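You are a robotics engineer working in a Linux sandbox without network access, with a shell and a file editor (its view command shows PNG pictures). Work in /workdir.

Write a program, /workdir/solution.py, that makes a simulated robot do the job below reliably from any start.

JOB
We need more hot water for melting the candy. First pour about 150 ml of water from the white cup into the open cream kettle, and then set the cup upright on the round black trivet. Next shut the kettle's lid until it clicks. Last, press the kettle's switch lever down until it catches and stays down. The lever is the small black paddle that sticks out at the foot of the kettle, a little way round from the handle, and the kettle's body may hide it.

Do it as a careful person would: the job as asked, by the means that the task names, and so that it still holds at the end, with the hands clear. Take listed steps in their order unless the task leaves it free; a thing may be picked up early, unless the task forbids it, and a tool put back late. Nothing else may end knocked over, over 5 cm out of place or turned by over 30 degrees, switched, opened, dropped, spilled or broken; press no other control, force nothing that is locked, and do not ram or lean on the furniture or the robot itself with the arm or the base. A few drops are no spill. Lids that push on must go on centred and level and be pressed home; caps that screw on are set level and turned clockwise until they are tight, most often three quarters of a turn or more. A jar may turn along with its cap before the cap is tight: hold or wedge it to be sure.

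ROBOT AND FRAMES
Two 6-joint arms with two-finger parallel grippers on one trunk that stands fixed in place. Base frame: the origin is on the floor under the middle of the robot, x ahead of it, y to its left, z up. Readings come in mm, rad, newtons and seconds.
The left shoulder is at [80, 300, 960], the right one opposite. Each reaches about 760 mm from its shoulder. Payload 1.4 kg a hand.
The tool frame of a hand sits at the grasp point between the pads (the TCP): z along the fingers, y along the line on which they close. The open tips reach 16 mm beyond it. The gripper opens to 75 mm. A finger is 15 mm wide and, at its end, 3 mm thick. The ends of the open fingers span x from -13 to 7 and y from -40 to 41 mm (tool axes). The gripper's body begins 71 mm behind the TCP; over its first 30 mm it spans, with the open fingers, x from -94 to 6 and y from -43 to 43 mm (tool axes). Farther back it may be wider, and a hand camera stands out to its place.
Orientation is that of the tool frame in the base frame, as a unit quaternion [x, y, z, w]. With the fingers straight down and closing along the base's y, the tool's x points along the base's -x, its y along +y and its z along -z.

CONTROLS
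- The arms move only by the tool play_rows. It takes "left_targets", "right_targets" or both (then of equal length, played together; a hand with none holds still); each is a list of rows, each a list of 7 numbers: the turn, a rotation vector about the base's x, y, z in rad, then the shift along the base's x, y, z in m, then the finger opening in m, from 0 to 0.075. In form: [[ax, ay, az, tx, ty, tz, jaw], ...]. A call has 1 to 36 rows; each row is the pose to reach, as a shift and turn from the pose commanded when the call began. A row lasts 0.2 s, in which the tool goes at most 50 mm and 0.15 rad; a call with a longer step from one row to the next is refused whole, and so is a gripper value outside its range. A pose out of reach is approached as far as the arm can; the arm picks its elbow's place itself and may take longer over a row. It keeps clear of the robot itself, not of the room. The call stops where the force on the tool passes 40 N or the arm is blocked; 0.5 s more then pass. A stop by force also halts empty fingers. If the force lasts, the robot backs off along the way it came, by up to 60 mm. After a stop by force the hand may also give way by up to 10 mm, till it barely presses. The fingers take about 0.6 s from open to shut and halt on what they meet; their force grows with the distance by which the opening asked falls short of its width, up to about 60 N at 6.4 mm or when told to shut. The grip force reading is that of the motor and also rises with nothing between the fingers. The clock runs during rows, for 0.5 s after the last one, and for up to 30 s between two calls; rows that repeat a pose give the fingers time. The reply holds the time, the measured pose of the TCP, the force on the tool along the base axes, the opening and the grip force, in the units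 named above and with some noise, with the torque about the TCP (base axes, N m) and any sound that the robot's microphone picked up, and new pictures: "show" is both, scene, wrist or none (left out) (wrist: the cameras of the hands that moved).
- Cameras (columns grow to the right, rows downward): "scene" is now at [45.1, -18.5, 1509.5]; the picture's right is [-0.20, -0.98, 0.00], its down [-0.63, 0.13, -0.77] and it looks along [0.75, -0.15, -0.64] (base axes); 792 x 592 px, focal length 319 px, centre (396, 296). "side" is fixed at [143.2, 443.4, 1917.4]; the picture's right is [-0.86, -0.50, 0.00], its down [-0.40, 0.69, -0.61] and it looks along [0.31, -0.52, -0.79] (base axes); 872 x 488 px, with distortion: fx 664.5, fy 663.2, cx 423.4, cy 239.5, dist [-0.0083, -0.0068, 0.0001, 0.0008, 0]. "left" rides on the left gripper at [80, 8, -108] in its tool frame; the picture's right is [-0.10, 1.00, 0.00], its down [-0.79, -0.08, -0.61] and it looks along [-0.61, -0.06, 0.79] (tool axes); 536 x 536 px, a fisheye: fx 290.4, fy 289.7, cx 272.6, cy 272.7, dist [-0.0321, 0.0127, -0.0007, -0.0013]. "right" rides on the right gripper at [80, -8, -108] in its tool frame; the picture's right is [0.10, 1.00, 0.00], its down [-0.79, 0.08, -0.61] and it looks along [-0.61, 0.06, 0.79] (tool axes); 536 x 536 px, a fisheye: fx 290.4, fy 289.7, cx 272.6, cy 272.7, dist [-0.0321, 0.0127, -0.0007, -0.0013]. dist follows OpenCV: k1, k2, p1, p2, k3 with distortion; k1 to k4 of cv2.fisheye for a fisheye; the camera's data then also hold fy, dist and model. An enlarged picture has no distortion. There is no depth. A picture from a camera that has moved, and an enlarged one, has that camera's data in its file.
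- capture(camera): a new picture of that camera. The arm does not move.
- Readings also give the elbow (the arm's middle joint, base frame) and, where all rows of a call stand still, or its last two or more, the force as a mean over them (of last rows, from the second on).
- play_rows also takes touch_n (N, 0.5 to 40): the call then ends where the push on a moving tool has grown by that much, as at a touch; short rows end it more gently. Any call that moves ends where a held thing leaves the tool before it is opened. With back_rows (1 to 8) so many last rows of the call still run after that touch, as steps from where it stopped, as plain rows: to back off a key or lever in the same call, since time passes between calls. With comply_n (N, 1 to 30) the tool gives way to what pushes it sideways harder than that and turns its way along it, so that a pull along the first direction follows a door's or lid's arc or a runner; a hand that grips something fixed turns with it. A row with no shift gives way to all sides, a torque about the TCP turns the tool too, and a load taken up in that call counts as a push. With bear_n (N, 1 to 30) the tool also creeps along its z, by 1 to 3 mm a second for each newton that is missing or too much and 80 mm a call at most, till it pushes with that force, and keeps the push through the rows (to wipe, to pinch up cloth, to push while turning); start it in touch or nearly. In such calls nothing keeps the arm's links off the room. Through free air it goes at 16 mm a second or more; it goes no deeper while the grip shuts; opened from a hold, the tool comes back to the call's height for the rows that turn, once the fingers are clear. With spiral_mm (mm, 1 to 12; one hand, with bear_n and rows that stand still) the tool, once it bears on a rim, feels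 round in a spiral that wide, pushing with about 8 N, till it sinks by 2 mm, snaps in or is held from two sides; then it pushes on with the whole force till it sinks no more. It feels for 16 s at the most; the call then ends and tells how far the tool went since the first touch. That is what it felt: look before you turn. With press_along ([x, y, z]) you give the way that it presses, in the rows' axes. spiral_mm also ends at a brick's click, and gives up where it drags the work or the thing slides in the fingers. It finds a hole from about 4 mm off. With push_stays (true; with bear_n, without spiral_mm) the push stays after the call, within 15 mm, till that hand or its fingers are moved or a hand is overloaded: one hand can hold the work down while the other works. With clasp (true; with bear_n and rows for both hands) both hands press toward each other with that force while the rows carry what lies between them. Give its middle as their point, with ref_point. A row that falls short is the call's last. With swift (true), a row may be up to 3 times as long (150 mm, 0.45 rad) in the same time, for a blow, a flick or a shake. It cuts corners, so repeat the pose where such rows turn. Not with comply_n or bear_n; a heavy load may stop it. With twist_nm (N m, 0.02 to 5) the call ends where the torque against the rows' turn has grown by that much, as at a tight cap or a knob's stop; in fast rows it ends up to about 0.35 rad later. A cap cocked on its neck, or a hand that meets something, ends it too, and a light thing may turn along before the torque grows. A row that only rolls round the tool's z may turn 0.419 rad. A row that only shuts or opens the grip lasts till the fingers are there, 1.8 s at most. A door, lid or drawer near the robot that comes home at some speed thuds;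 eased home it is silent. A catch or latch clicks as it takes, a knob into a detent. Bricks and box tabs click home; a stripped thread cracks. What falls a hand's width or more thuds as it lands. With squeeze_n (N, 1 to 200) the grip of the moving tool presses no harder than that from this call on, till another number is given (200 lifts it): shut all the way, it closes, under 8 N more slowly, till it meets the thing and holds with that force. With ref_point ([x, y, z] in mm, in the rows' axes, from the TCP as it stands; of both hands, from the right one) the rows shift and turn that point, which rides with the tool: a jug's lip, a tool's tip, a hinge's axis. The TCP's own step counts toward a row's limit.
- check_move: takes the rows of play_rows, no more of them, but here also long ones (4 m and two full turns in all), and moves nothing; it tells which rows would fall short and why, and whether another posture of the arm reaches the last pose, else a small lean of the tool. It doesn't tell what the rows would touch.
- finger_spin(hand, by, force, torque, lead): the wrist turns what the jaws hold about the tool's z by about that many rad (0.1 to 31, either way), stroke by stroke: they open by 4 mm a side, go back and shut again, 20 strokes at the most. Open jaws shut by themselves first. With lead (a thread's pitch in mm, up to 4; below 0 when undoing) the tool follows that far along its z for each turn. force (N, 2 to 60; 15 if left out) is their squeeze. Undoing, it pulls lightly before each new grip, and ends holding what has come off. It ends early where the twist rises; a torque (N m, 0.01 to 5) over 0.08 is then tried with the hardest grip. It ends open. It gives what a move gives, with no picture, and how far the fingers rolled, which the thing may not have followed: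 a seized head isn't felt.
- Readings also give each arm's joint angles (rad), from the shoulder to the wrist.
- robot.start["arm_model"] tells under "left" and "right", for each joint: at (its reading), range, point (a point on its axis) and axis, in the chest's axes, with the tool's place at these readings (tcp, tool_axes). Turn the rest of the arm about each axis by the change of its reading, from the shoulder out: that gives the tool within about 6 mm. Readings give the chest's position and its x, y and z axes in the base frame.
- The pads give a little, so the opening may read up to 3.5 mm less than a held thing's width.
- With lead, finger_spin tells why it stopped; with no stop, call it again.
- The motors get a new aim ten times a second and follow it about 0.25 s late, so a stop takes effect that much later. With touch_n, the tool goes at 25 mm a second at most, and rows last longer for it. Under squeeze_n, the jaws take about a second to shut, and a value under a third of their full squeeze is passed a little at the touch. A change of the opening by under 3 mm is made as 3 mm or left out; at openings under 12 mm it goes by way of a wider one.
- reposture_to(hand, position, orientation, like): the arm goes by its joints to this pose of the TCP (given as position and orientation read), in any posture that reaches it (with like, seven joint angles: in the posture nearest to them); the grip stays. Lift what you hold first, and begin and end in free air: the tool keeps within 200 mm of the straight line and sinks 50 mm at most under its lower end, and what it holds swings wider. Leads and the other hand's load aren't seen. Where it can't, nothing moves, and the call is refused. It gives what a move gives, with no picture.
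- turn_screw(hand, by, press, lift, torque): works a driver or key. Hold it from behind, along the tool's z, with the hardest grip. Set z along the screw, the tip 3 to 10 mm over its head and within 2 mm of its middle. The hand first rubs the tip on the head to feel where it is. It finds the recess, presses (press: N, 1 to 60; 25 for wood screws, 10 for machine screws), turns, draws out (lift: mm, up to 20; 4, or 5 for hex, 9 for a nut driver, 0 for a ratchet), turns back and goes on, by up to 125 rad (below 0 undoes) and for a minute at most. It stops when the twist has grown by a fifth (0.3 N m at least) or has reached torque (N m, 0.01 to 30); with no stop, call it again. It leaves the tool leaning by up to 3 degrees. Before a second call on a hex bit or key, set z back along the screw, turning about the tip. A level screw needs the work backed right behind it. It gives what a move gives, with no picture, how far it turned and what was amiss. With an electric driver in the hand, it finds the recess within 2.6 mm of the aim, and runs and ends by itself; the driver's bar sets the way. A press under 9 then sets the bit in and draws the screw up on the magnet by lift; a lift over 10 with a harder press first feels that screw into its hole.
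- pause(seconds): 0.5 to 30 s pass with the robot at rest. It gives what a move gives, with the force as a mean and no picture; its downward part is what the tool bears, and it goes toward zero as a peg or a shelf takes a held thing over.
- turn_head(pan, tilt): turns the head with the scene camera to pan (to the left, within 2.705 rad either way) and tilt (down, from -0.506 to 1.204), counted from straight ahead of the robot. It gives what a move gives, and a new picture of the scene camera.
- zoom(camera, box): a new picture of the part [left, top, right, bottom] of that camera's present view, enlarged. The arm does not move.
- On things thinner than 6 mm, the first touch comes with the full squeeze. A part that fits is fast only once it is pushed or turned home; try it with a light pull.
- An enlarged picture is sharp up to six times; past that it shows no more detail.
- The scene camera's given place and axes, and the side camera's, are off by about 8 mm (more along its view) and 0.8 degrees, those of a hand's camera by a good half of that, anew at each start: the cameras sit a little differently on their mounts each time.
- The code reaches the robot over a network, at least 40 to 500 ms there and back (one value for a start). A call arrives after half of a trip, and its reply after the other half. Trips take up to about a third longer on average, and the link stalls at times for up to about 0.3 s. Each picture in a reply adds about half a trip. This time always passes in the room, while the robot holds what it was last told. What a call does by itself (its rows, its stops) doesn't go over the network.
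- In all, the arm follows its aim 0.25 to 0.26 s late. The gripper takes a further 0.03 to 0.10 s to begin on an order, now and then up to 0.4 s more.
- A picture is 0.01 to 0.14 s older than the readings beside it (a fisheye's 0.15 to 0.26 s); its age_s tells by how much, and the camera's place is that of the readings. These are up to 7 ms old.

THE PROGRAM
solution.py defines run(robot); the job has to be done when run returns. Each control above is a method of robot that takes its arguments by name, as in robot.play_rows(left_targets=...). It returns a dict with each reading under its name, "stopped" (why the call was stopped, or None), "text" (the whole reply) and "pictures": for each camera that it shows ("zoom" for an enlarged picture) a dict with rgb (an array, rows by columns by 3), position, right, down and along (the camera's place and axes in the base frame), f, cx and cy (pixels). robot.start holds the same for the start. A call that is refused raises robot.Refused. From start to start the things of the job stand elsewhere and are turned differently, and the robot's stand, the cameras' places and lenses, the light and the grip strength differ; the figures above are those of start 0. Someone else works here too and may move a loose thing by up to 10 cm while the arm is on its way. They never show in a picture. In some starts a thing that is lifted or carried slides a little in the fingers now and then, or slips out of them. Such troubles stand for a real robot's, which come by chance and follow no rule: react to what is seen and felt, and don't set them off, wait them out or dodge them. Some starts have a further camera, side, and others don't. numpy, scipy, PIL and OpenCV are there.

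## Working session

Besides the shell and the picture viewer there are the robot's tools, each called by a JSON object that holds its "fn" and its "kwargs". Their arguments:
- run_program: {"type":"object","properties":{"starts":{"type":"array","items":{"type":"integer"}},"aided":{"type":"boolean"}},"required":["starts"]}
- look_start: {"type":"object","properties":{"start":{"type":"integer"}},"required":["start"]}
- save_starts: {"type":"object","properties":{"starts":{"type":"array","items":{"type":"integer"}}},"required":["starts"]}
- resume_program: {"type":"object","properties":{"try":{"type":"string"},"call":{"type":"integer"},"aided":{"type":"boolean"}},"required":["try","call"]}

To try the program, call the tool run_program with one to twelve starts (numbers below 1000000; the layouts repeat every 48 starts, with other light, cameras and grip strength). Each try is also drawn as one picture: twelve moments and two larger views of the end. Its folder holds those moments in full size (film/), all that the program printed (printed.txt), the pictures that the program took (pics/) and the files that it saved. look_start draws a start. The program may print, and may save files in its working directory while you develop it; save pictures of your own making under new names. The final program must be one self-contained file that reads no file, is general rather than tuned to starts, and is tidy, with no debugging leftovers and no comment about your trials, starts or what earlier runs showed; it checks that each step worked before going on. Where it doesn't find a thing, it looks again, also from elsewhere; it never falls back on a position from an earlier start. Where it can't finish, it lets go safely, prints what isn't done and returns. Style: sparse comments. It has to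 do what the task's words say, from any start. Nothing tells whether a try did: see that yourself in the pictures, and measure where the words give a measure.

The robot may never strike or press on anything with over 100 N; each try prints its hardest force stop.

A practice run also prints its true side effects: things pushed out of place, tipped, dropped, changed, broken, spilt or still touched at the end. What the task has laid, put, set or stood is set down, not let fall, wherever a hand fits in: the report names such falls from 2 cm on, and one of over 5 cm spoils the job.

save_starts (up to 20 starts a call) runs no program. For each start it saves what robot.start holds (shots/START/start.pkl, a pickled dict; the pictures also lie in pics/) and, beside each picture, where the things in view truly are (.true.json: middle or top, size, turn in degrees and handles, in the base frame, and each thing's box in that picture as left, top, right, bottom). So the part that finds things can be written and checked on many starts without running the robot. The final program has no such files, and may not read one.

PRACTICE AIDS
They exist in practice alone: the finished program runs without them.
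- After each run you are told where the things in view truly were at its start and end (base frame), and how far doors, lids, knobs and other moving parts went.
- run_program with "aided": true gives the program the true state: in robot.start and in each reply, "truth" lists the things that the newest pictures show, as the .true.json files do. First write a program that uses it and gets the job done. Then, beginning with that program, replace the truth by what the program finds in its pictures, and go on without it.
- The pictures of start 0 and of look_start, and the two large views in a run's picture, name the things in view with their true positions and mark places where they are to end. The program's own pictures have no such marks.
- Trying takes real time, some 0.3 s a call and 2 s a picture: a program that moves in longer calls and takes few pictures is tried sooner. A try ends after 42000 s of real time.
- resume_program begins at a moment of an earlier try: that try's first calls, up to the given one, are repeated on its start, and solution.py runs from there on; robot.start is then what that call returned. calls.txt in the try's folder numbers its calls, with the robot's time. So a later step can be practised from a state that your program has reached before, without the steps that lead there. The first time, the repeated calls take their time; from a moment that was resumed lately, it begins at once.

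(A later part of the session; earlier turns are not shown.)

```bash
cd /workdir; cat src/c_world.py src/d_plan.py
```

```text
# ---------------------------------------------------------------- shapes

COUNTER = 910.0
CUP_HEIGHT, CUP_BORE, CUP_RADIUS = 95.0, 39.8, 43.7
KETTLE_TOP, TRIVET_TOP = 212.0, 18.0
HINGE, LID_OPEN, LID_AJAR = np.array([61.7, 0, 215]), 82.0, 3.0
KNOB = np.array([-74.5, 0, 12])  # its root, from the hinge
PADDLE = 116 * heading(-60.0) + 42 * UP
FINGER = np.array([[-33.5, 0, -23.4], [-10.6, 0, 11.7], [5.4, 0, 16.3], [5.4, 3, 16.3], [5.3, 7.5, -9.5],
                   [8.7, 16.7, -40.5], [8.7, 22.8, -56]])
CUP_OUTSIDE = np.array([(0, CUP_RADIUS), (-22, 43.3), (-45, 42.9), (-68, 39.6), (-91, 36.4), (-CUP_HEIGHT, 33.5)])
CUP_INSIDE = np.array([(0, CUP_BORE), (-45, 38.8), (-86.3, 32.7), (-86.4, 0)])


def revolve(profile, step):
    return np.vstack([heading(np.arange(0.0, 360, step)) * r + z * UP for z, r in profile])


CUP_SHELL = revolve(CUP_OUTSIDE, 30)
CUP_BALLS = np.array([(0, 0, -20, 48.0), (0, 0, -70, 45.0)])
LINK_BALLS = 8
LID_FACE = np.array([(u, v, 3) for u in (-90, -78, -66, -54) for v in (-24, -8, 8, 24)])


def cup_volume(level, tilt):
    """Millilitres that lie below a level, counted from the middle of the tilted cup's rim."""
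    z = np.arange(CUP_INSIDE[-2, 0] + 0.1, 0, 0.2)
    r = np.interp(-z, -CUP_INSIDE[:, 0], CUP_INSIDE[:, 1])
    lean = np.radians(max(tilt, 0.3))
    wet = np.clip((level - z * np.cos(lean)) / (r * np.sin(lean)), -1, 1)
    return (r**2 * (np.arccos(-wet) + wet * np.sqrt(1 - wet**2))).sum() * 0.2 / 1000


def spilling_tilt(volume):
    """The tilt at which the cup just keeps this much; water stands 2 mm proud of the lip."""
    tilts = np.arange(90.0, 0, -1)
    return np.interp(volume, [cup_volume(2 - CUP_BORE * np.sin(np.radians(t)), t) for t in tilts], tilts)


def cup_weight(volume):
    return -(2.75 + 0.0098 * volume) * UP


def hand_balls(hand, jaw):
    """The hand as balls (x, y, z, radius) in the tool frame; the first four are the fingers' ends."""
    finger = [(2, 2, 10, 5), (0, 4, -3, 8), (-3, 7, -18, 11), (-18, 9, -28, 11), (-6, 11, -36, 13),
              (-8, 14, -55, 16), (-35, 14, -55, 16), (-60, 11, -57, 14), (-82, 11, -58, 14)]
    balls = [(x, s * (y + jaw / 2), z, r) for x, y, z, r in finger for s in (1, -1)]
    balls += [(x, y, -84, 19) for x in (-12, -44, -76) for y in (-30, 0, 30)]
    balls += [(-44, 0, z, 31) for z in (-120, -145, -168)] + [(-80, 0, -116, 22)]
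    balls += [(x, y * SIDE[hand], z, r) for x, y, z, r in ((86, 8, -117, 19), (55, 6, -122, 9), (25, 4, -126, 9))]
    return np.array(balls, float)


def arm_balls(hand, q, jaw):
    balls = hand_balls(hand, jaw)
    _, elbow, cuff, wrist = links(hand, q)
    top = unit(np.cross(wrist - cuff, np.cross(UP, wrist - shoulder(hand))))
    along = [elbow + (cuff - elbow) * t for t in np.linspace(0, 1, 6)] + [(cuff + wrist) / 2, wrist + 52 * top]
    return (np.concatenate([placed(*tool_pose(hand, q), balls[:, :3]), np.stack(along, -2)], -2),
            np.r_[balls[:, 3], np.full(LINK_BALLS, 42)])


def hidden(eye, points, centres, radii):
    """Which points lie behind one of the balls as seen from the eye."""
    rays, balls = points - eye, centres - eye
    along = unit(rays) @ np.swapaxes(balls, -1, -2)
    inside = ((balls**2).sum(-1) - radii**2)[..., None, :] < along**2
    return (inside & (along > 0) & (along < norm(rays)[..., None] + radii)).any(-1)


def segment_gap(points, a, b):
    t = np.clip((points - a) @ (b - a) / ((b - a) @ (b - a)), 0, 1)
    return norm(points - a - t[..., None] * (b - a))


def corner_gap(a, b):
    return np.hypot(np.maximum(a, 0), np.maximum(b, 0)) + np.minimum(np.maximum(a, b), 0)


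class Kettle:
    """Its frame stands on the counter, with x toward the handle."""

    def __init__(self, foot, axes, lid=LID_OPEN):
        self.foot, self.axes, self.lid = foot, axes, lid
        self.mouth = self.at(KETTLE_TOP * UP)

    def at(self, points):
        return self.foot + np.asarray(points) @ self.axes.T

    def on_lid(self, points, angle):
        return self.at(HINGE + np.asarray(points) @ turn(LEFT, angle).T)

    def parts(self, points, lid=None):
        """Distances to body, spout, band, base, foot, mouth, handle, lid, stem, knob and lever."""
        p = (points - self.foot) @ self.axes
        x, y, z = np.moveaxis(p, -1, 0)
        u, v, w = np.moveaxis((p - HINGE) @ turn(LEFT, self.lid if lid is None else lid), -1, 0)
        out, across, _ = np.moveaxis(p @ turn(UP, bearing(PADDLE)), -1, 0)
        r, on_lid, on_knob = np.hypot(x, y), np.hypot(u + HINGE[0], v), np.hypot(u - KNOB[0], v)
        loop = corner_gap(x + 0.031 * z - 99.5, abs(z - 127.3) - 38.5) - 30.3
        dome = 12 - 7.8 * np.minimum(on_lid / 60, 1)**2
        return np.array([
            corner_gap(r - np.interp(z, [36, 124, KETTLE_TOP], [79.2, 70.3, 60.8]), abs(z - 124) - 87),
            segment_gap(p, np.array([-50, 0, 190]), np.array([-69, 0, 204])) - 9,
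            corner_gap(abs(r - 60.8) - 1.5, abs(z - 207.5) - 3.5),
            corner_gap(r - 89.7, abs(z - 13) - 12),
            corner_gap(r - 77.7, abs(z - 25) - 15),
            corner_gap(r - 58, abs(z - 211) - 0.6),
            np.maximum(corner_gap(abs(loop) - 2.1, abs(y) - 1.1) - 9, 50 - x),
            corner_gap(np.maximum(on_lid - 59.4, -103 - u), np.maximum(-4.2 - w, w - dome)),
            corner_gap(on_knob - 5.5, abs(w - 14) - 8),
            corner_gap(on_knob - 8.8, abs(w - 24.6) - 1.5) - 3,
            corner_gap(corner_gap(abs(out - 105) - 22, abs(across) - 11), abs(z - 38) - 3)])

    def gap(self, points, lid=None):
        return self.parts(points, lid)[:-1].min(0)


# ---------------------------------------------------------------- planning

def excess(v):
    return np.maximum(v, 0)


def minimise(cost, low, high, count=900, rounds=22, guess=None):
    """Evolutionary search within a box; `cost` rates many candidates at once."""
    rng = np.random.default_rng(0)
    low, high = np.array(low, float), np.array(high, float)
    x = rng.uniform(low, high, (count, len(low)))
    if guess is not None:
        x[:30] = guess + np.linspace(0, 0.2, 30)[:, None] * (x[:30] - guess)
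    c = cost(x)
    for k in range(rounds):
        keep = np.argsort(c)[:30]
        x, c = x[keep], c[keep]
        a, b, base = (x[rng.integers(n, size=120)] for n in (30, 30, max(4, 30 - 2 * k)))
        new = base + 0.6 * (a - b) + rng.normal(size=base.shape) * (high - low) * 0.05 * 0.85**k
        new = np.clip(new, low, high)
        x, c = np.vstack([x, new]), np.r_[c, cost(new)]
    return x[c.argmin()], c.min()


def strain(q, span):
    """Zero for an easy posture, 100 and more for one that the arm cannot take."""
    return 0.02 * excess(span - 480)**2 + 25 * excess(span - 508) + 1200 * excess(0.2 - joint_room(q))


def crowding(gap, wanted):
    return 100 * (excess(wanted - gap) / wanted)**2


class Scene:
    """What stands on the counter, as far as it is known."""

    def __init__(self, kettle=None, cup=None, trivet=None):
        self.kettle, self.cup, self.trivet = kettle, cup, trivet

    def gap(self, points, lid=None):
        gaps = [points[..., 2] - COUNTER - 6]
        if self.kettle:
            gaps = [(points - self.kettle.foot) @ self.kettle.axes[:, 2] - 6, self.kettle.gap(points, lid)]
        for top, radius in ((self.cup, 45), (self.trivet, 90)):
            if top is not None:
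                gaps.append(corner_gap(norm(points[..., :2] - top[:2]) - radius, points[..., 2] - top[2]))
        return np.min(gaps, axis=0)

    def arm_gaps(self, hand, q, jaw=0, lid=None):
        centres, radii = arm_balls(hand, q, jaw)
        return self.gap(centres, lid) - radii

    def route(self, hand, start, goal, jaw=0, hold=None):
        """Joint path that keeps clear of things and keeps a held cup from tilting further."""
        def rate(q):
            gap, tilt = self.arm_gaps(hand, q, jaw).min(-1), np.zeros(q.shape[:-1])
            if hold:
                rim, axes = hold.cup_pose(*tool_pose(hand, q))
                gap = np.minimum(gap, self.gap(placed(rim, axes, CUP_SHELL)).min(-1))
                tilt = tilt_of(axes)
            return gap, tilt

        def path(bulge):
            return start + t * (goal - start) + 4 * t * (1 - t) * bulge[..., None, :]

        def cost(bulge):
            q = path(bulge)
            gap, tilt = rate(q)
            return (3 * excess(wanted - gap) + 6 * excess(tilt - steepest) + 1000 * excess(-joint_room(q))
                    + 1000 * excess(min(0.5, start[2], goal[2]) - q[..., 2])).max(-1) + 8 * norm(bulge)

        t = np.linspace(0, 1, 21)[:, None]
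        ends, tilts = rate(np.array([start, goal]))
        wanted = np.interp(t[:, 0], [0, 0.3, 0.7, 1], np.minimum([ends[0], 45, 45, ends[1]], 45))
        steepest = max(tilts.max(), 20)
        bulge = np.zeros(6)
        if cost(bulge) > 3:
            bulge, worst = minimise(cost, [-0.6] * 6, [0.6] * 6, count=120, rounds=6)
            if worst > 70:
                raise Trouble(f"no free way for the {hand} arm")
        return path(bulge)[1:]


def fingertip(jaw, finger):
    return np.array([2, finger * (jaw / 2 + 2), 7])


def pointing(hand, target, angles, tip):
    axes = tool_axes(*np.moveaxis(angles, -1, 0))
    return joints_for(hand, target - axes @ tip, axes)


def yielding(hand, q, tip, force):
    """Cost of how far the joints give under a downward push, and of their running out of range."""
    lever = jacobian(hand, q, tip)[..., 2]
    aim = q - lever * force / STIFFNESS
    return (lever**2 / STIFFNESS).sum(-1) + 100 * excess(0.05 - joint_room(aim))


def plan_sweep(scene, hand):
    """Joint path on which the shut fingertips tip the lid over, beside its knob."""
    kettle, tip = scene.kettle, fingertip(0.0, 0)
    angles = np.array([LID_OPEN + 28, LID_OPEN, 65, 48, 30])
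    near = 27 * np.sign((shoulder(hand) - kettle.foot) @ kettle.axes[:, 1])
    spots = np.array([kettle.on_lid([-70, near, 13], a) for a in angles])

    def cost(x):
        q, span = pointing(hand, spots, x[:, None], tip)
        gaps = np.min([scene.arm_gaps(hand, q[:, k], lid=min(a, LID_OPEN)) for k, a in enumerate(angles)], axis=0)
        return strain(q, span).max(-1) + crowding(gaps[:, 10:].min(-1), 25) + 0.1 * abs(x[:, 2])

    ahead = bearing(kettle.foot - shoulder(hand))
    x, worst = minimise(cost, [ahead - 60, 0, -90], [ahead + 60, 70, 90], 300, 6)
    return worst, hand, pointing(hand, spots, x, tip)[0]


class Press:
    """How a fingertip, or both (finger 0), can come down on a spot through the given heights."""

    def __init__(self, scene, hand, spot, jaw, finger, heights, rolls):
        self.hand, self.jaw, self.finger, self.heights = hand, jaw, finger, np.array(heights)
        self.tip = fingertip(jaw, finger) + (0 if finger else np.array([3, 0, -6]))
        self.angles = np.array([bearing(spot - shoulder(hand)), 42, 0])
        self.aim_at(scene, spot, [80, 42, rolls])

    def joints(self, height):
        return pointing(self.hand, self.spot + height * UP, self.angles, self.tip)[0]

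    def aim_at(self, scene, spot, leeway):
        touching = [(1 - self.finger) // 2 + k for k in (0, 2)] if self.finger else range(10)

        def cost(x):
            q, span = pointing(self.hand, spot + self.heights[:, None] * UP, x[:, None], self.tip)
            gaps = np.delete(scene.arm_gaps(self.hand, q, self.jaw), touching, -1).min(1)
            gap = np.minimum(gaps.min(-1), gaps[:, -LINK_BALLS:].min(-1) - 14)
            outlook = scene.kettle.gap(placed(*tool_pose(self.hand, q[:, 0]), CAMERA[None]))[:, 0]
            awkward = excess(55 - outlook) + 0.05 * abs(x[:, 2]) if self.finger else 2 * excess(28 - x[:, 1])
            return strain(q, span).max(-1) + crowding(gap, 28) + yielding(self.hand, q[:, -1], self.tip, 30) + awkward

        self.spot = spot
        self.angles, self.cost = minimise(cost, self.angles - leeway, self.angles + leeway, 900, 14)

    def way_out(self, scene):
        """The turn of the joints that leads from over the spot to free air."""
        def cost(x):
            q = self.joints(self.heights[0]) + t[:, None] * x[:, None]
            gap = scene.arm_gaps(self.hand, q, self.jaw).min(-1)
            position, axes = tool_pose(self.hand, q[:, -1])
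            height = (position + axes @ self.tip - self.spot)[:, 2]
            return (3 * crowding(gap.min(-1), 25) + crowding(gap, 30).mean(-1) + 3 * crowding(gap[:, -1], 55)
                    + excess(60 - height) + 150 * norm(x)**2
                    + 500 * excess(np.maximum(0.15 - joint_room(q[:, -1]), 0.5 - q[:, -1, 2])))

        t = np.linspace(0, 1, 12)**1.5
        return minimise(cost, [-0.4] * 6, [0.4] * 6, 400, 12)[0]


class Hold:
    """How the cup, too wide for the jaws, sits in a pinch on its wall, to the left of the slanted fingers.

    The cup's frame lies in the middle of its rim, with x toward the pinch.
    """

    def __init__(self, slant, sunk=42.0):
        self.slant = slant
        tool = tool_axes(90.0, slant)
        chord = max(sunk * np.cos(np.radians(slant)) + 9 * np.sin(np.radians(slant)), 30)
        wall = (np.sqrt(CUP_BORE**2 - chord**2 / 4) + CUP_RADIUS) / 2
        self.axes = tool.T
        self.origin = np.array([7, 0, 19 - sunk]) - self.axes @ [wall, -chord / 2, 0]

    def drooped(self):
        """The same hold once the cup hangs in it."""
        hold = copy.copy(self)
        hold.axes = self.axes @ turn(LEFT, -3.0)
        hold.origin = self.origin + (self.axes - hold.axes) @ [CUP_BORE, 0, -10]
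        return hold

    def as_seen(self, tool, rim, cup_axes):
        hold = copy.copy(self)
        hold.origin, axis = (rim - tool[0]) @ tool[1], cup_axes[:, 2] @ tool[1]
        hold.axes = Rotation.align_vectors([axis], [self.axes[:, 2]])[0].as_matrix() @ self.axes
        return hold

    def cup_pose(self, position, axes):
        return position + axes @ self.origin, axes @ self.axes

    def joints(self, hand, rim, cup_axes):
        tool = cup_axes @ self.axes.T
        return joints_for(hand, rim - tool @ self.origin, tool)


def plan_stand(scene, hand, hold, rim):
    """Cost and cup axes of the best side from which to pinch a cup that stands with its rim here."""
    axes = turn(UP, np.arange(0.0, 360, 5))
    q, span = hold.joints(hand, rim + np.array([0, 45])[:, None] * UP, axes[:, None])
    gap = Scene(scene.kettle, None, scene.trivet).arm_gaps(hand, q, 50).min((1, 2))
    cost = strain(q, span).max(-1) + crowding(gap, 45) + 10 * (q[:, 0, 4] - np.pi / 2)**2 + 5 * q[:, 0, 5]**2
    return cost.min(), axes[cost.argmin()]


def carrying(scene, hand, hold, rim, axes, room):
    """Joint angles for poses of the held cup, and their cost in strain and in nearness to things."""
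    q, span = hold.joints(hand, rim, axes)
    gaps = scene.arm_gaps(hand, q, 8).min(-1) - 4, scene.gap(placed(rim, axes, CUP_SHELL)).min(-1)
    return q, strain(q, span) + sum(crowding(gap, room) + 15 * excess(12 - gap) for gap in gaps)


def plan_showing(scene, hand, hold, tilt, eye, near):
    """Joint angles, close to those given, at which the eye looks into the tilted cup."""
    def pose(x):
        return x[..., :3], turn(heading(x[..., 3] + 90), tilt + 0 * x[..., 3]) @ turn(UP, x[..., 4])

    def cost(x):
        rim, axes = pose(x)
        q, effort = carrying(scene, hand, hold, rim, axes, 42)
        centres, radii = arm_balls(hand, q, 8)
        unseen = hidden(eye, placed(rim, axes, CUP_SHELL), centres, radii).mean(-1)
        facing = (unit(eye - rim) * axes[..., 2]).sum(-1)
        cup = placed(rim, axes, CUP_BALLS[:, :3])
        covered = (hidden(eye, lid, centres, radii + 10) | hidden(eye, lid, cup, CUP_BALLS[:, 3] + 10)).mean(-1)
        return (effort + 700 * excess(unseen - 0.1)**2 + 200 * excess(0.85 - facing) + 80 * covered
                + 25 * norm(q - near))

    mouth, lid = scene.kettle.mouth, scene.kettle.on_lid(LID_FACE, LID_OPEN)
    middle = np.r_[mouth + [-110, -40, 70], bearing(eye - mouth), bearing(mouth - shoulder(hand)) - 90]
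    half = np.array([130, 160, 110, 50, 70])
    return hold.joints(hand, *pose(minimise(cost, middle - half, middle + half, 500, 16)[0]))[0]


class Pour:
    """The cup's way over the kettle, as a function of its tilt."""

    def __init__(self, scene, hand, hold, first, last, eye, guess=None):
        self.scene, self.hand, self.hold = Scene(scene.kettle), hand, hold
        self.knots = np.array([first - 13, first - 2, (first + last) / 2 + 2, last + 6])
        self.home = bearing(eye - scene.kettle.foot) % 360
        twist = bearing(scene.kettle.foot - shoulder(hand)) - 90
        low = [self.home - 80, twist - 70, -30, -45, -60, -60, -28, -28, -28, -28, 30, 20, 20, 20]
        high = [self.home + 80, twist + 70, 30, 45, 60, 60, 28, 28, 28, 28, 120, 90, 70, 60]
        self.shape, self.cost = minimise(self.rate, low, high, 400, 30, guess)

    def cup_pose(self, tilt, x):
        mix = np.stack([np.interp(tilt, self.knots, one) for one in np.eye(4)], -1)
        late = mix @ [0, 0, 0.5, 1]
        toward, twist = (x[..., None, k] + late * x[..., None, k + 2] for k in (0, 1))
        shift = mix[:, :1] * x[..., None, 4:6] + np.c_[1 - late, late] @ x[..., 6:10].reshape(x.shape[:-1] + (2, 2))
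        lip = self.scene.kettle.mouth + np.concatenate([shift, mix @ x[..., 10:, None]], -1)
        lean = turn(heading(toward + 90), tilt + 0 * toward)
        return lip - (lean @ heading(toward)[..., None])[..., 0] * 42, lean @ turn(UP, twist), lip, toward

    def joints(self, tilts):
        return self.hold.joints(self.hand, *self.cup_pose(np.array(tilts), self.shape)[:2])[0]

    def rate(self, x):
        rim, axes, lip, toward = self.cup_pose(np.interp([0, 0.5, 1, 1.5, 2, 2.5, 3], range(4), self.knots), x)
        effort = carrying(self.scene, self.hand, self.hold, rim, axes, 30)[1]
        over = (lip - self.scene.kettle.mouth)[:, 2:]
        landing = over + heading(toward[:, 2:]) * 1.8 * np.sqrt(over[..., 2:])
        off = np.maximum(norm(over[..., :2]), norm(landing[..., :2]))
        wetting = excess((unit(lip - rim) * axes[..., 0]).sum(-1) - 0.4).max(-1)
        worst = sum(0.7 * part.max(-1) + 0.3 * part.mean(-1) for part in (effort, 0.025 * off**2))
        return (worst + 200 * wetting + 0.25 * over[..., 2].mean(-1) + 0.06 * norm(x[:, 2:6])
                + 0.002 * ((toward - self.home)**2).mean(-1))
```

```bash
cd /workdir; cat src/e_see.py src/f_rig.py
```

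```text
# ---------------------------------------------------------------- seeing

DARK, LIGHT, PINK, CREAM = (1, 0, 0), (-1, 0, 0), (0, -0.6, 0.55), (0, 0.4, 0.5)  # what lies inside an edge
GLARE = 1.01  # the white cup looks this much larger than it is


class View:
    """A picture with its camera. Edges are judged by brightness and by the cup's pinkish white."""

    def __init__(self, picture):
        self.picture, self.rgb, self.balls = picture, picture["rgb"], np.zeros((0, 4))
        self.eye = np.array(picture["position"], float)
        self.axes = np.array([picture[k] for k in ("right", "down", "along")], float).T
        self.focal = np.array([picture["f"], picture.get("fy") or picture["f"]])
        self.centre = np.array([picture["cx"], picture["cy"]]) - 0.5
        self.size = np.array(self.rgb.shape[1::-1])
        self.fisheye = picture.get("model") == "fisheye"
        rgb = self.rgb.astype(np.float32) + 12
        self.tones = np.dstack([rgb.mean(-1) / np.percentile(rgb, 75), np.log(rgb) @ np.float32([0.65, -1, 0.35])])
        self.slopes = {}

    def project(self, points):
        p = (points - self.eye) @ self.axes
        if not self.fisheye:
            return self.centre + self.focal * p[..., :2] / np.maximum(p[..., 2:], 1)
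        off = np.hypot(p[..., :1], p[..., 1:2]) + 1e-9
        angle = np.arctan2(off, p[..., 2:])
        bent = angle * np.polyval([*self.picture["dist"][::-1], 1], angle**2)
        return self.centre + self.focal * p[..., :2] * bent / off

    def rays(self, step):
        p = (np.dstack(np.meshgrid(*(np.arange(0, n, step) for n in self.size))) - self.centre) / self.focal
        off = norm(p) + 1e-9
        return unit(np.dstack([p, off / np.tan(off) if self.fisheye else 1 + 0 * off])) @ self.axes.T

    def screen(self, centres, radii):
        """Notes balls that stand in the way."""
        self.balls = np.vstack([self.balls, np.c_[centres, radii]])

    def shows(self, points):
        uv = self.project(points)
        within = ((uv > 4) & (uv < self.size - 5)).all(-1)
        if self.fisheye:
            within &= norm(uv - self.centre) < 0.55 * self.size[0]
        return within & ~hidden(self.eye, points, self.balls[:, :3], self.balls[:, 3])

    def contrast(self, uv, normals, kinds, blur):
        """How well edges of these kinds and directions fit the picture here, up to about 1."""
        if blur not in self.slopes:
            soft = cv2.GaussianBlur(self.tones, (0, 0), blur)
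            down, right = (2.5 * blur * g for g in np.gradient(soft, axis=(0, 1)))
            window = np.ones((2 * round(1.5 * blur) + 1,) * 2)
            strongest = cv2.dilate(np.hypot(down, right), window) + np.float32([0.04, 0.012])
            self.slopes[blur] = np.dstack([right / strongest, down / strongest])
        flat = uv.reshape(-1, uv.shape[-2], 2).astype(np.float32)
        g = cv2.remap(self.slopes[blur], flat, None, cv2.INTER_LINEAR).reshape(uv.shape[:-1] + (4,))
        light, pink = (g[..., k] * normals[..., 0] + g[..., k + 2] * normals[..., 1] for k in (0, 1))
        return light * kinds[..., 0] + excess(pink * kinds[..., 1]) + abs(light) * kinds[..., 2]

    def edge(self, line, inside, kind):
        """Rows of point, outward direction in the picture and kind, along a line in space."""
        uv = self.project(line)
        normals = unit(np.gradient(uv, axis=-2)[..., ::-1] * [1, -1] + 1e-9)
        normals *= np.sign(((uv - self.project(inside)[..., None, :]) * normals).sum((-1, -2), keepdims=True))
        return np.concatenate([line, normals, np.broadcast_to(kind, line.shape)], -1)

    def fit(self, edges, blur):
        return self.contrast(self.project(edges[..., :3]), edges[..., 3:5], edges[..., 5:], blur)

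    def align(self, outline, origin, axes, leeway, grain):
        """Shifts and turns a thing till its outline fits. Returns the pose and the share of edges met."""
        leeway, used, fit = np.array(leeway) + 1e-6, np.zeros(6), 0

        def rate(x):
            turns = Rotation.from_rotvec(x[:, 3:], degrees=True).as_matrix()
            uv = self.project(placed(middle + x[:, :3], turns, edges[:, :3] - middle))
            return self.contrast(uv, edges[:, 3:5], edges[:, 5:], blur)

        for coarse, share, count in ((4.5, 1, 120), (2.5, 0.5, 160), (1.5, 0.3, 240), (1, 0.12, 400)):
            edges = outline(self, origin, axes)
            edges = edges[self.shows(edges[:, :3])]
            if len(edges) < 40:
                return origin, axes, 0
            edges = edges[np.linspace(0, len(edges) - 1, min(count, len(edges))).astype(int)]
            middle = edges[:, :3].mean(0)
            blur = round(coarse * max(1.2, grain * self.focal[0] / norm(middle - self.eye)), 1)
            best, _ = minimise(lambda x: 0.02 * (((used + x) / leeway)**2).sum(-1) - rate(x).mean(-1),
                               -share * leeway, share * leeway, int(8000 * share), 30)
            fit, used = (rate(best[None]) > 0.2).mean(), used + best
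            turned = Rotation.from_rotvec(best[3:], degrees=True).as_matrix()
            origin, axes = middle + best[:3] + turned @ (origin - middle), turned @ axes
        return origin, axes, fit


def kettle_outline(lid, step=3):
    def outline(view, foot, axes):
        kettle, rays = Kettle(foot, axes, lid), view.rays(step)
        middle = kettle.at([25, 0, 150]) - view.eye
        chord = np.sqrt(excess(195**2 - middle @ middle + (rays @ middle)**2))
        depth, far = excess(rays @ middle - chord), rays @ middle + chord
        part = np.full(depth.shape, -1)
        for _ in range(60):
            live = (part < 0) & (depth < far)
            gaps = kettle.parts(view.eye + rays[live] * depth[live, None])
            depth[live] += gaps.min(0)
            part[live] = np.where(gaps.min(0) < 0.3, gaps.argmin(0), -1)
        depth[part < 0] = np.inf
        rows = []
        for mask, kind in ((part > 2, DARK), (part == 0, CREAM)):
            valid = mask | (part <= 0)
            slope = np.dstack(np.gradient(-cv2.GaussianBlur(mask * 1.0, (0, 0), 1))[::-1])
            for a, b in ((np.s_[1:], np.s_[:-1]), (np.s_[:, 1:], np.s_[:, :-1])):
                on = (mask[a] != mask[b]) & valid[a] & valid[b]
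                points = view.eye + (rays[a] + rays[b])[on] * np.minimum(depth[a], depth[b])[on, None] / 2
                rows.append(np.c_[points, unit((slope[a] + slope[b])[on] + 1e-9), np.tile(kind, (len(points), 1))])
        return np.vstack(rows)
    return outline


def likeness(view, kettle):
    edges = kettle_outline(kettle.lid, 9)(view, kettle.foot, kettle.axes)
    return (view.fit(edges, 9) - 0.25)[view.shows(edges[:, :3])].sum() if len(edges) else 0


def lid_angle(view, kettle):
    """Open or ajar, by whether the lid's dark face stands up; as believed, if that place is hidden."""
    faces = np.array([kettle.on_lid(LID_FACE, LID_OPEN + off) for off in (-6, -3, 0, 3, 6)])
    shown = view.shows(faces)
    if shown.mean(-1).min() < 0.6:
        return kettle.lid
    dark = ndimage.map_coordinates(view.tones[..., 0], view.project(faces).T[::-1], order=1).T < 0.62
    return LID_OPEN if ((dark & shown).sum(-1) > 0.75 * shown.sum(-1)).any() else LID_AJAR


def finger_outline(jaw):
    def outline(view, position, axes):
        return np.vstack([view.edge(placed(position, axes, (np.linspace(a, b, n)[1:-1] + jaw / 2 * LEFT) * [1, s, 1]),
                                    position + axes @ [0, s * (jaw / 2 + 5), -30], DARK)
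                          for s in (1, -1) for a, b, n in zip(FINGER, FINGER[1:], (22, 7, 5, 14, 18, 12))])
    return outline


def cup_outline(view, rim, axes):
    points = placed(rim, axes, revolve(CUP_OUTSIDE, 3) * GLARE)
    sight = unit(rim - view.eye)
    right = unit(np.cross(view.axes[:, 1], sight))
    flat = (points - view.eye) @ np.c_[right, np.cross(sight, right)] / ((points - view.eye) @ sight)[:, None]
    hull = cv2.convexHull(np.float32(1000 * flat), returnPoints=False)[:, 0]
    hull = np.r_[hull, hull[0]]
    way = np.r_[0, np.cumsum(norm(np.diff(flat[hull], axis=0)))]
    line = np.stack([np.interp(np.linspace(0, way[-1], 170), way, column) for column in points[hull].T], 1)
    rows = [view.edge(line, rim - 40 * axes[:, 2], PINK)]
    if sight @ axes[:, 2] < -0.1:
        rows.append(view.edge(placed(rim, axes, revolve([(0, CUP_BORE)], 3) * GLARE), rim, DARK))
    return np.vstack(rows)


def water_in(view, rim, axes):
    """Millilitres in the cup, from the height at which its lining changes colour; None if unseen."""
    way = np.linspace(0, len(CUP_INSIDE) - 1, 40000)
    z, r = (np.interp(way, range(len(CUP_INSIDE)), column)[:, None] for column in CUP_INSIDE.T)
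    lining = r * heading(137.508 * np.arange(len(way))) + z * UP
    eye = (view.eye - rim) @ axes
    points = placed(rim, axes, GLARE * lining[norm(lining + (eye - lining) * z / (z - eye[2])) < CUP_BORE - 1.5])
    points = points[view.shows(points)]
    if len(points) < 500 or np.ptp(points[:, 2]) < 12:
        return None
    red = ndimage.map_coordinates(np.log(view.rgb + 12.0) @ [1, -1, 0], view.project(points).T[::-1], order=1)
    heights = (points[:, 2] - rim[2]) / GLARE
    levels = np.arange(heights.min(), heights.max() - 8, 0.2)
    above = (heights - levels[:, None]) / 1.5
    weights = [excess(s * above) * np.exp(-above**2 / 2) + 1e-9 for s in (1, -1)]
    dry, wet = (w @ red / w.sum(1) for w in weights)
    step = (dry - wet) * np.minimum(1, weights[1].sum(1) / 50)
    return cup_volume(levels[step.argmax()], tilt_of(axes)) if step.max() > 0.02 else None


# Arcs by which things are spotted: radius, height, angles from the side facing the camera, kind.
KETTLE_ARCS = [(57, 211, -180, 170, DARK), (89, 2, -80, 80, DARK), (79, 36, -70, 70, LIGHT)]
CUP_ARCS = [(39, 95, -180, 170, DARK), (44, 95, 90, 270, PINK), (36, 2, -80, 80, PINK)]
TRIVET_ARCS = [(90.4, 9, -80, 80, DARK), (90.4, 15, 100, 260, DARK), (82, 15, -80, 80, LIGHT), (82, 8, 100, 260, LIGHT)]


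def arc_outline(arcs, count):
    def outline(view, foot, axes=None):
        facing = bearing(view.eye - foot)[..., None]
        return np.concatenate([view.edge(foot[..., None, :] + r * heading(facing + np.linspace(a, b, count)) + z * UP,
                                         foot + z * UP, kind) for r, z, a, b, kind in arcs], -2)
    return outline


def likely_places(view, arcs, height):
    """The few places at this height where a thing's arcs fit the picture best."""
    feet = np.dstack(np.meshgrid(np.arange(240.0, 860, 4), np.arange(-640.0, 640, 4), [height]))
    fits = np.array([view.fit(arc_outline(arcs, 20)(view, row), 1.2).mean(-1) for row in feet])
    peaks = (fits == ndimage.maximum_filter(fits, 21)) & (fits > 0.15)
    return feet[peaks][np.argsort(-fits[peaks])[:3]]


def glows(view, point):
    """Whether a blue lamp shines near this point."""
    blue = np.log(cv2.GaussianBlur(view.rgb, (0, 0), 1.5) + 12.0) @ [-1, 0, 1]
    blue = blue[view.rays(1) @ unit(point - view.eye) > 0.96]
    return (blue > np.median(blue) + 0.3).sum() > 25


# ---------------------------------------------------------------- the robot

class Rig:
    """The robot's latest readings, its arms and its cameras."""

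    def __init__(self, robot):
        self.robot, self.state, self.clicks = robot, dict(robot.start), 0
        self.overview = robot.start["pictures"]["scene"]
        self.gaze = tuple(robot.start["head pan, tilt"])
        self.shifts = {camera: np.zeros(3) for camera in ("scene", *SIDE)}
        self.arms = {hand: Arm(self, hand) for hand in SIDE}

    def call(self, name, **arguments):
        reply = getattr(self.robot, name)(**arguments)
        self.state.update(reply)
        self.overview = (reply.get("pictures") or {}).get("scene", self.overview)
        self.clicks += any("heard" in line and "click" in line for line in reply["text"].splitlines())
        return reply

    @property
    def eye(self):
        return self.overview["position"] + self.shifts["scene"]

    def scene_view(self, picture):
        view = View(picture)
        view.eye += self.shifts["scene"]
        for arm in self.arms.values():
            view.screen(*arm_balls(arm.hand, arm.q, arm.opening))
        return view

    def looks(self):
        """Views of the counter: as the head stands, then to both sides, then ahead again."""
        self.call("capture", camera="scene")
        yield self.scene_view(self.overview)
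        for aside in (-0.5, 0.5, 0):
            self.call("turn_head", pan=self.gaze[0] + aside, tilt=self.gaze[1])
            yield self.scene_view(self.overview)

    def close_up(self, point, reach):
        view = self.scene_view(self.overview)
        half = view.size * np.clip(reach * view.focal[1] / ((point - view.eye) @ view.axes[:, 2]) / view.size[1],
                                   1 / 12, 1 / 2)
        middle = np.clip(view.project(point), half, view.size - half)
        box = np.r_[middle - half, middle + half].astype(int).tolist()
        return self.scene_view(self.call("zoom", camera="scene", box=box)["pictures"]["zoom"])

    def wrist_view(self, arm):
        """A hand's view, with its camera's place corrected by where the open fingers show."""
        view = View(self.call("capture", camera=arm.hand)["pictures"][arm.hand])
        position, axes = arm.pose
        if arm.opening > 40:
            seen, _, fit = view.align(finger_outline(arm.opening), position, axes, [11, 11, 11, 0, 0, 0], 0.5)
            if fit > 0.62:
                self.shifts[arm.hand] = (position - seen) @ axes
        view.eye += axes @ self.shifts[arm.hand]
        balls = hand_balls(arm.hand, arm.opening)[:-3]
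        view.screen(placed(position, axes, balls[:, :3]), balls[:, 3])
        return view
```

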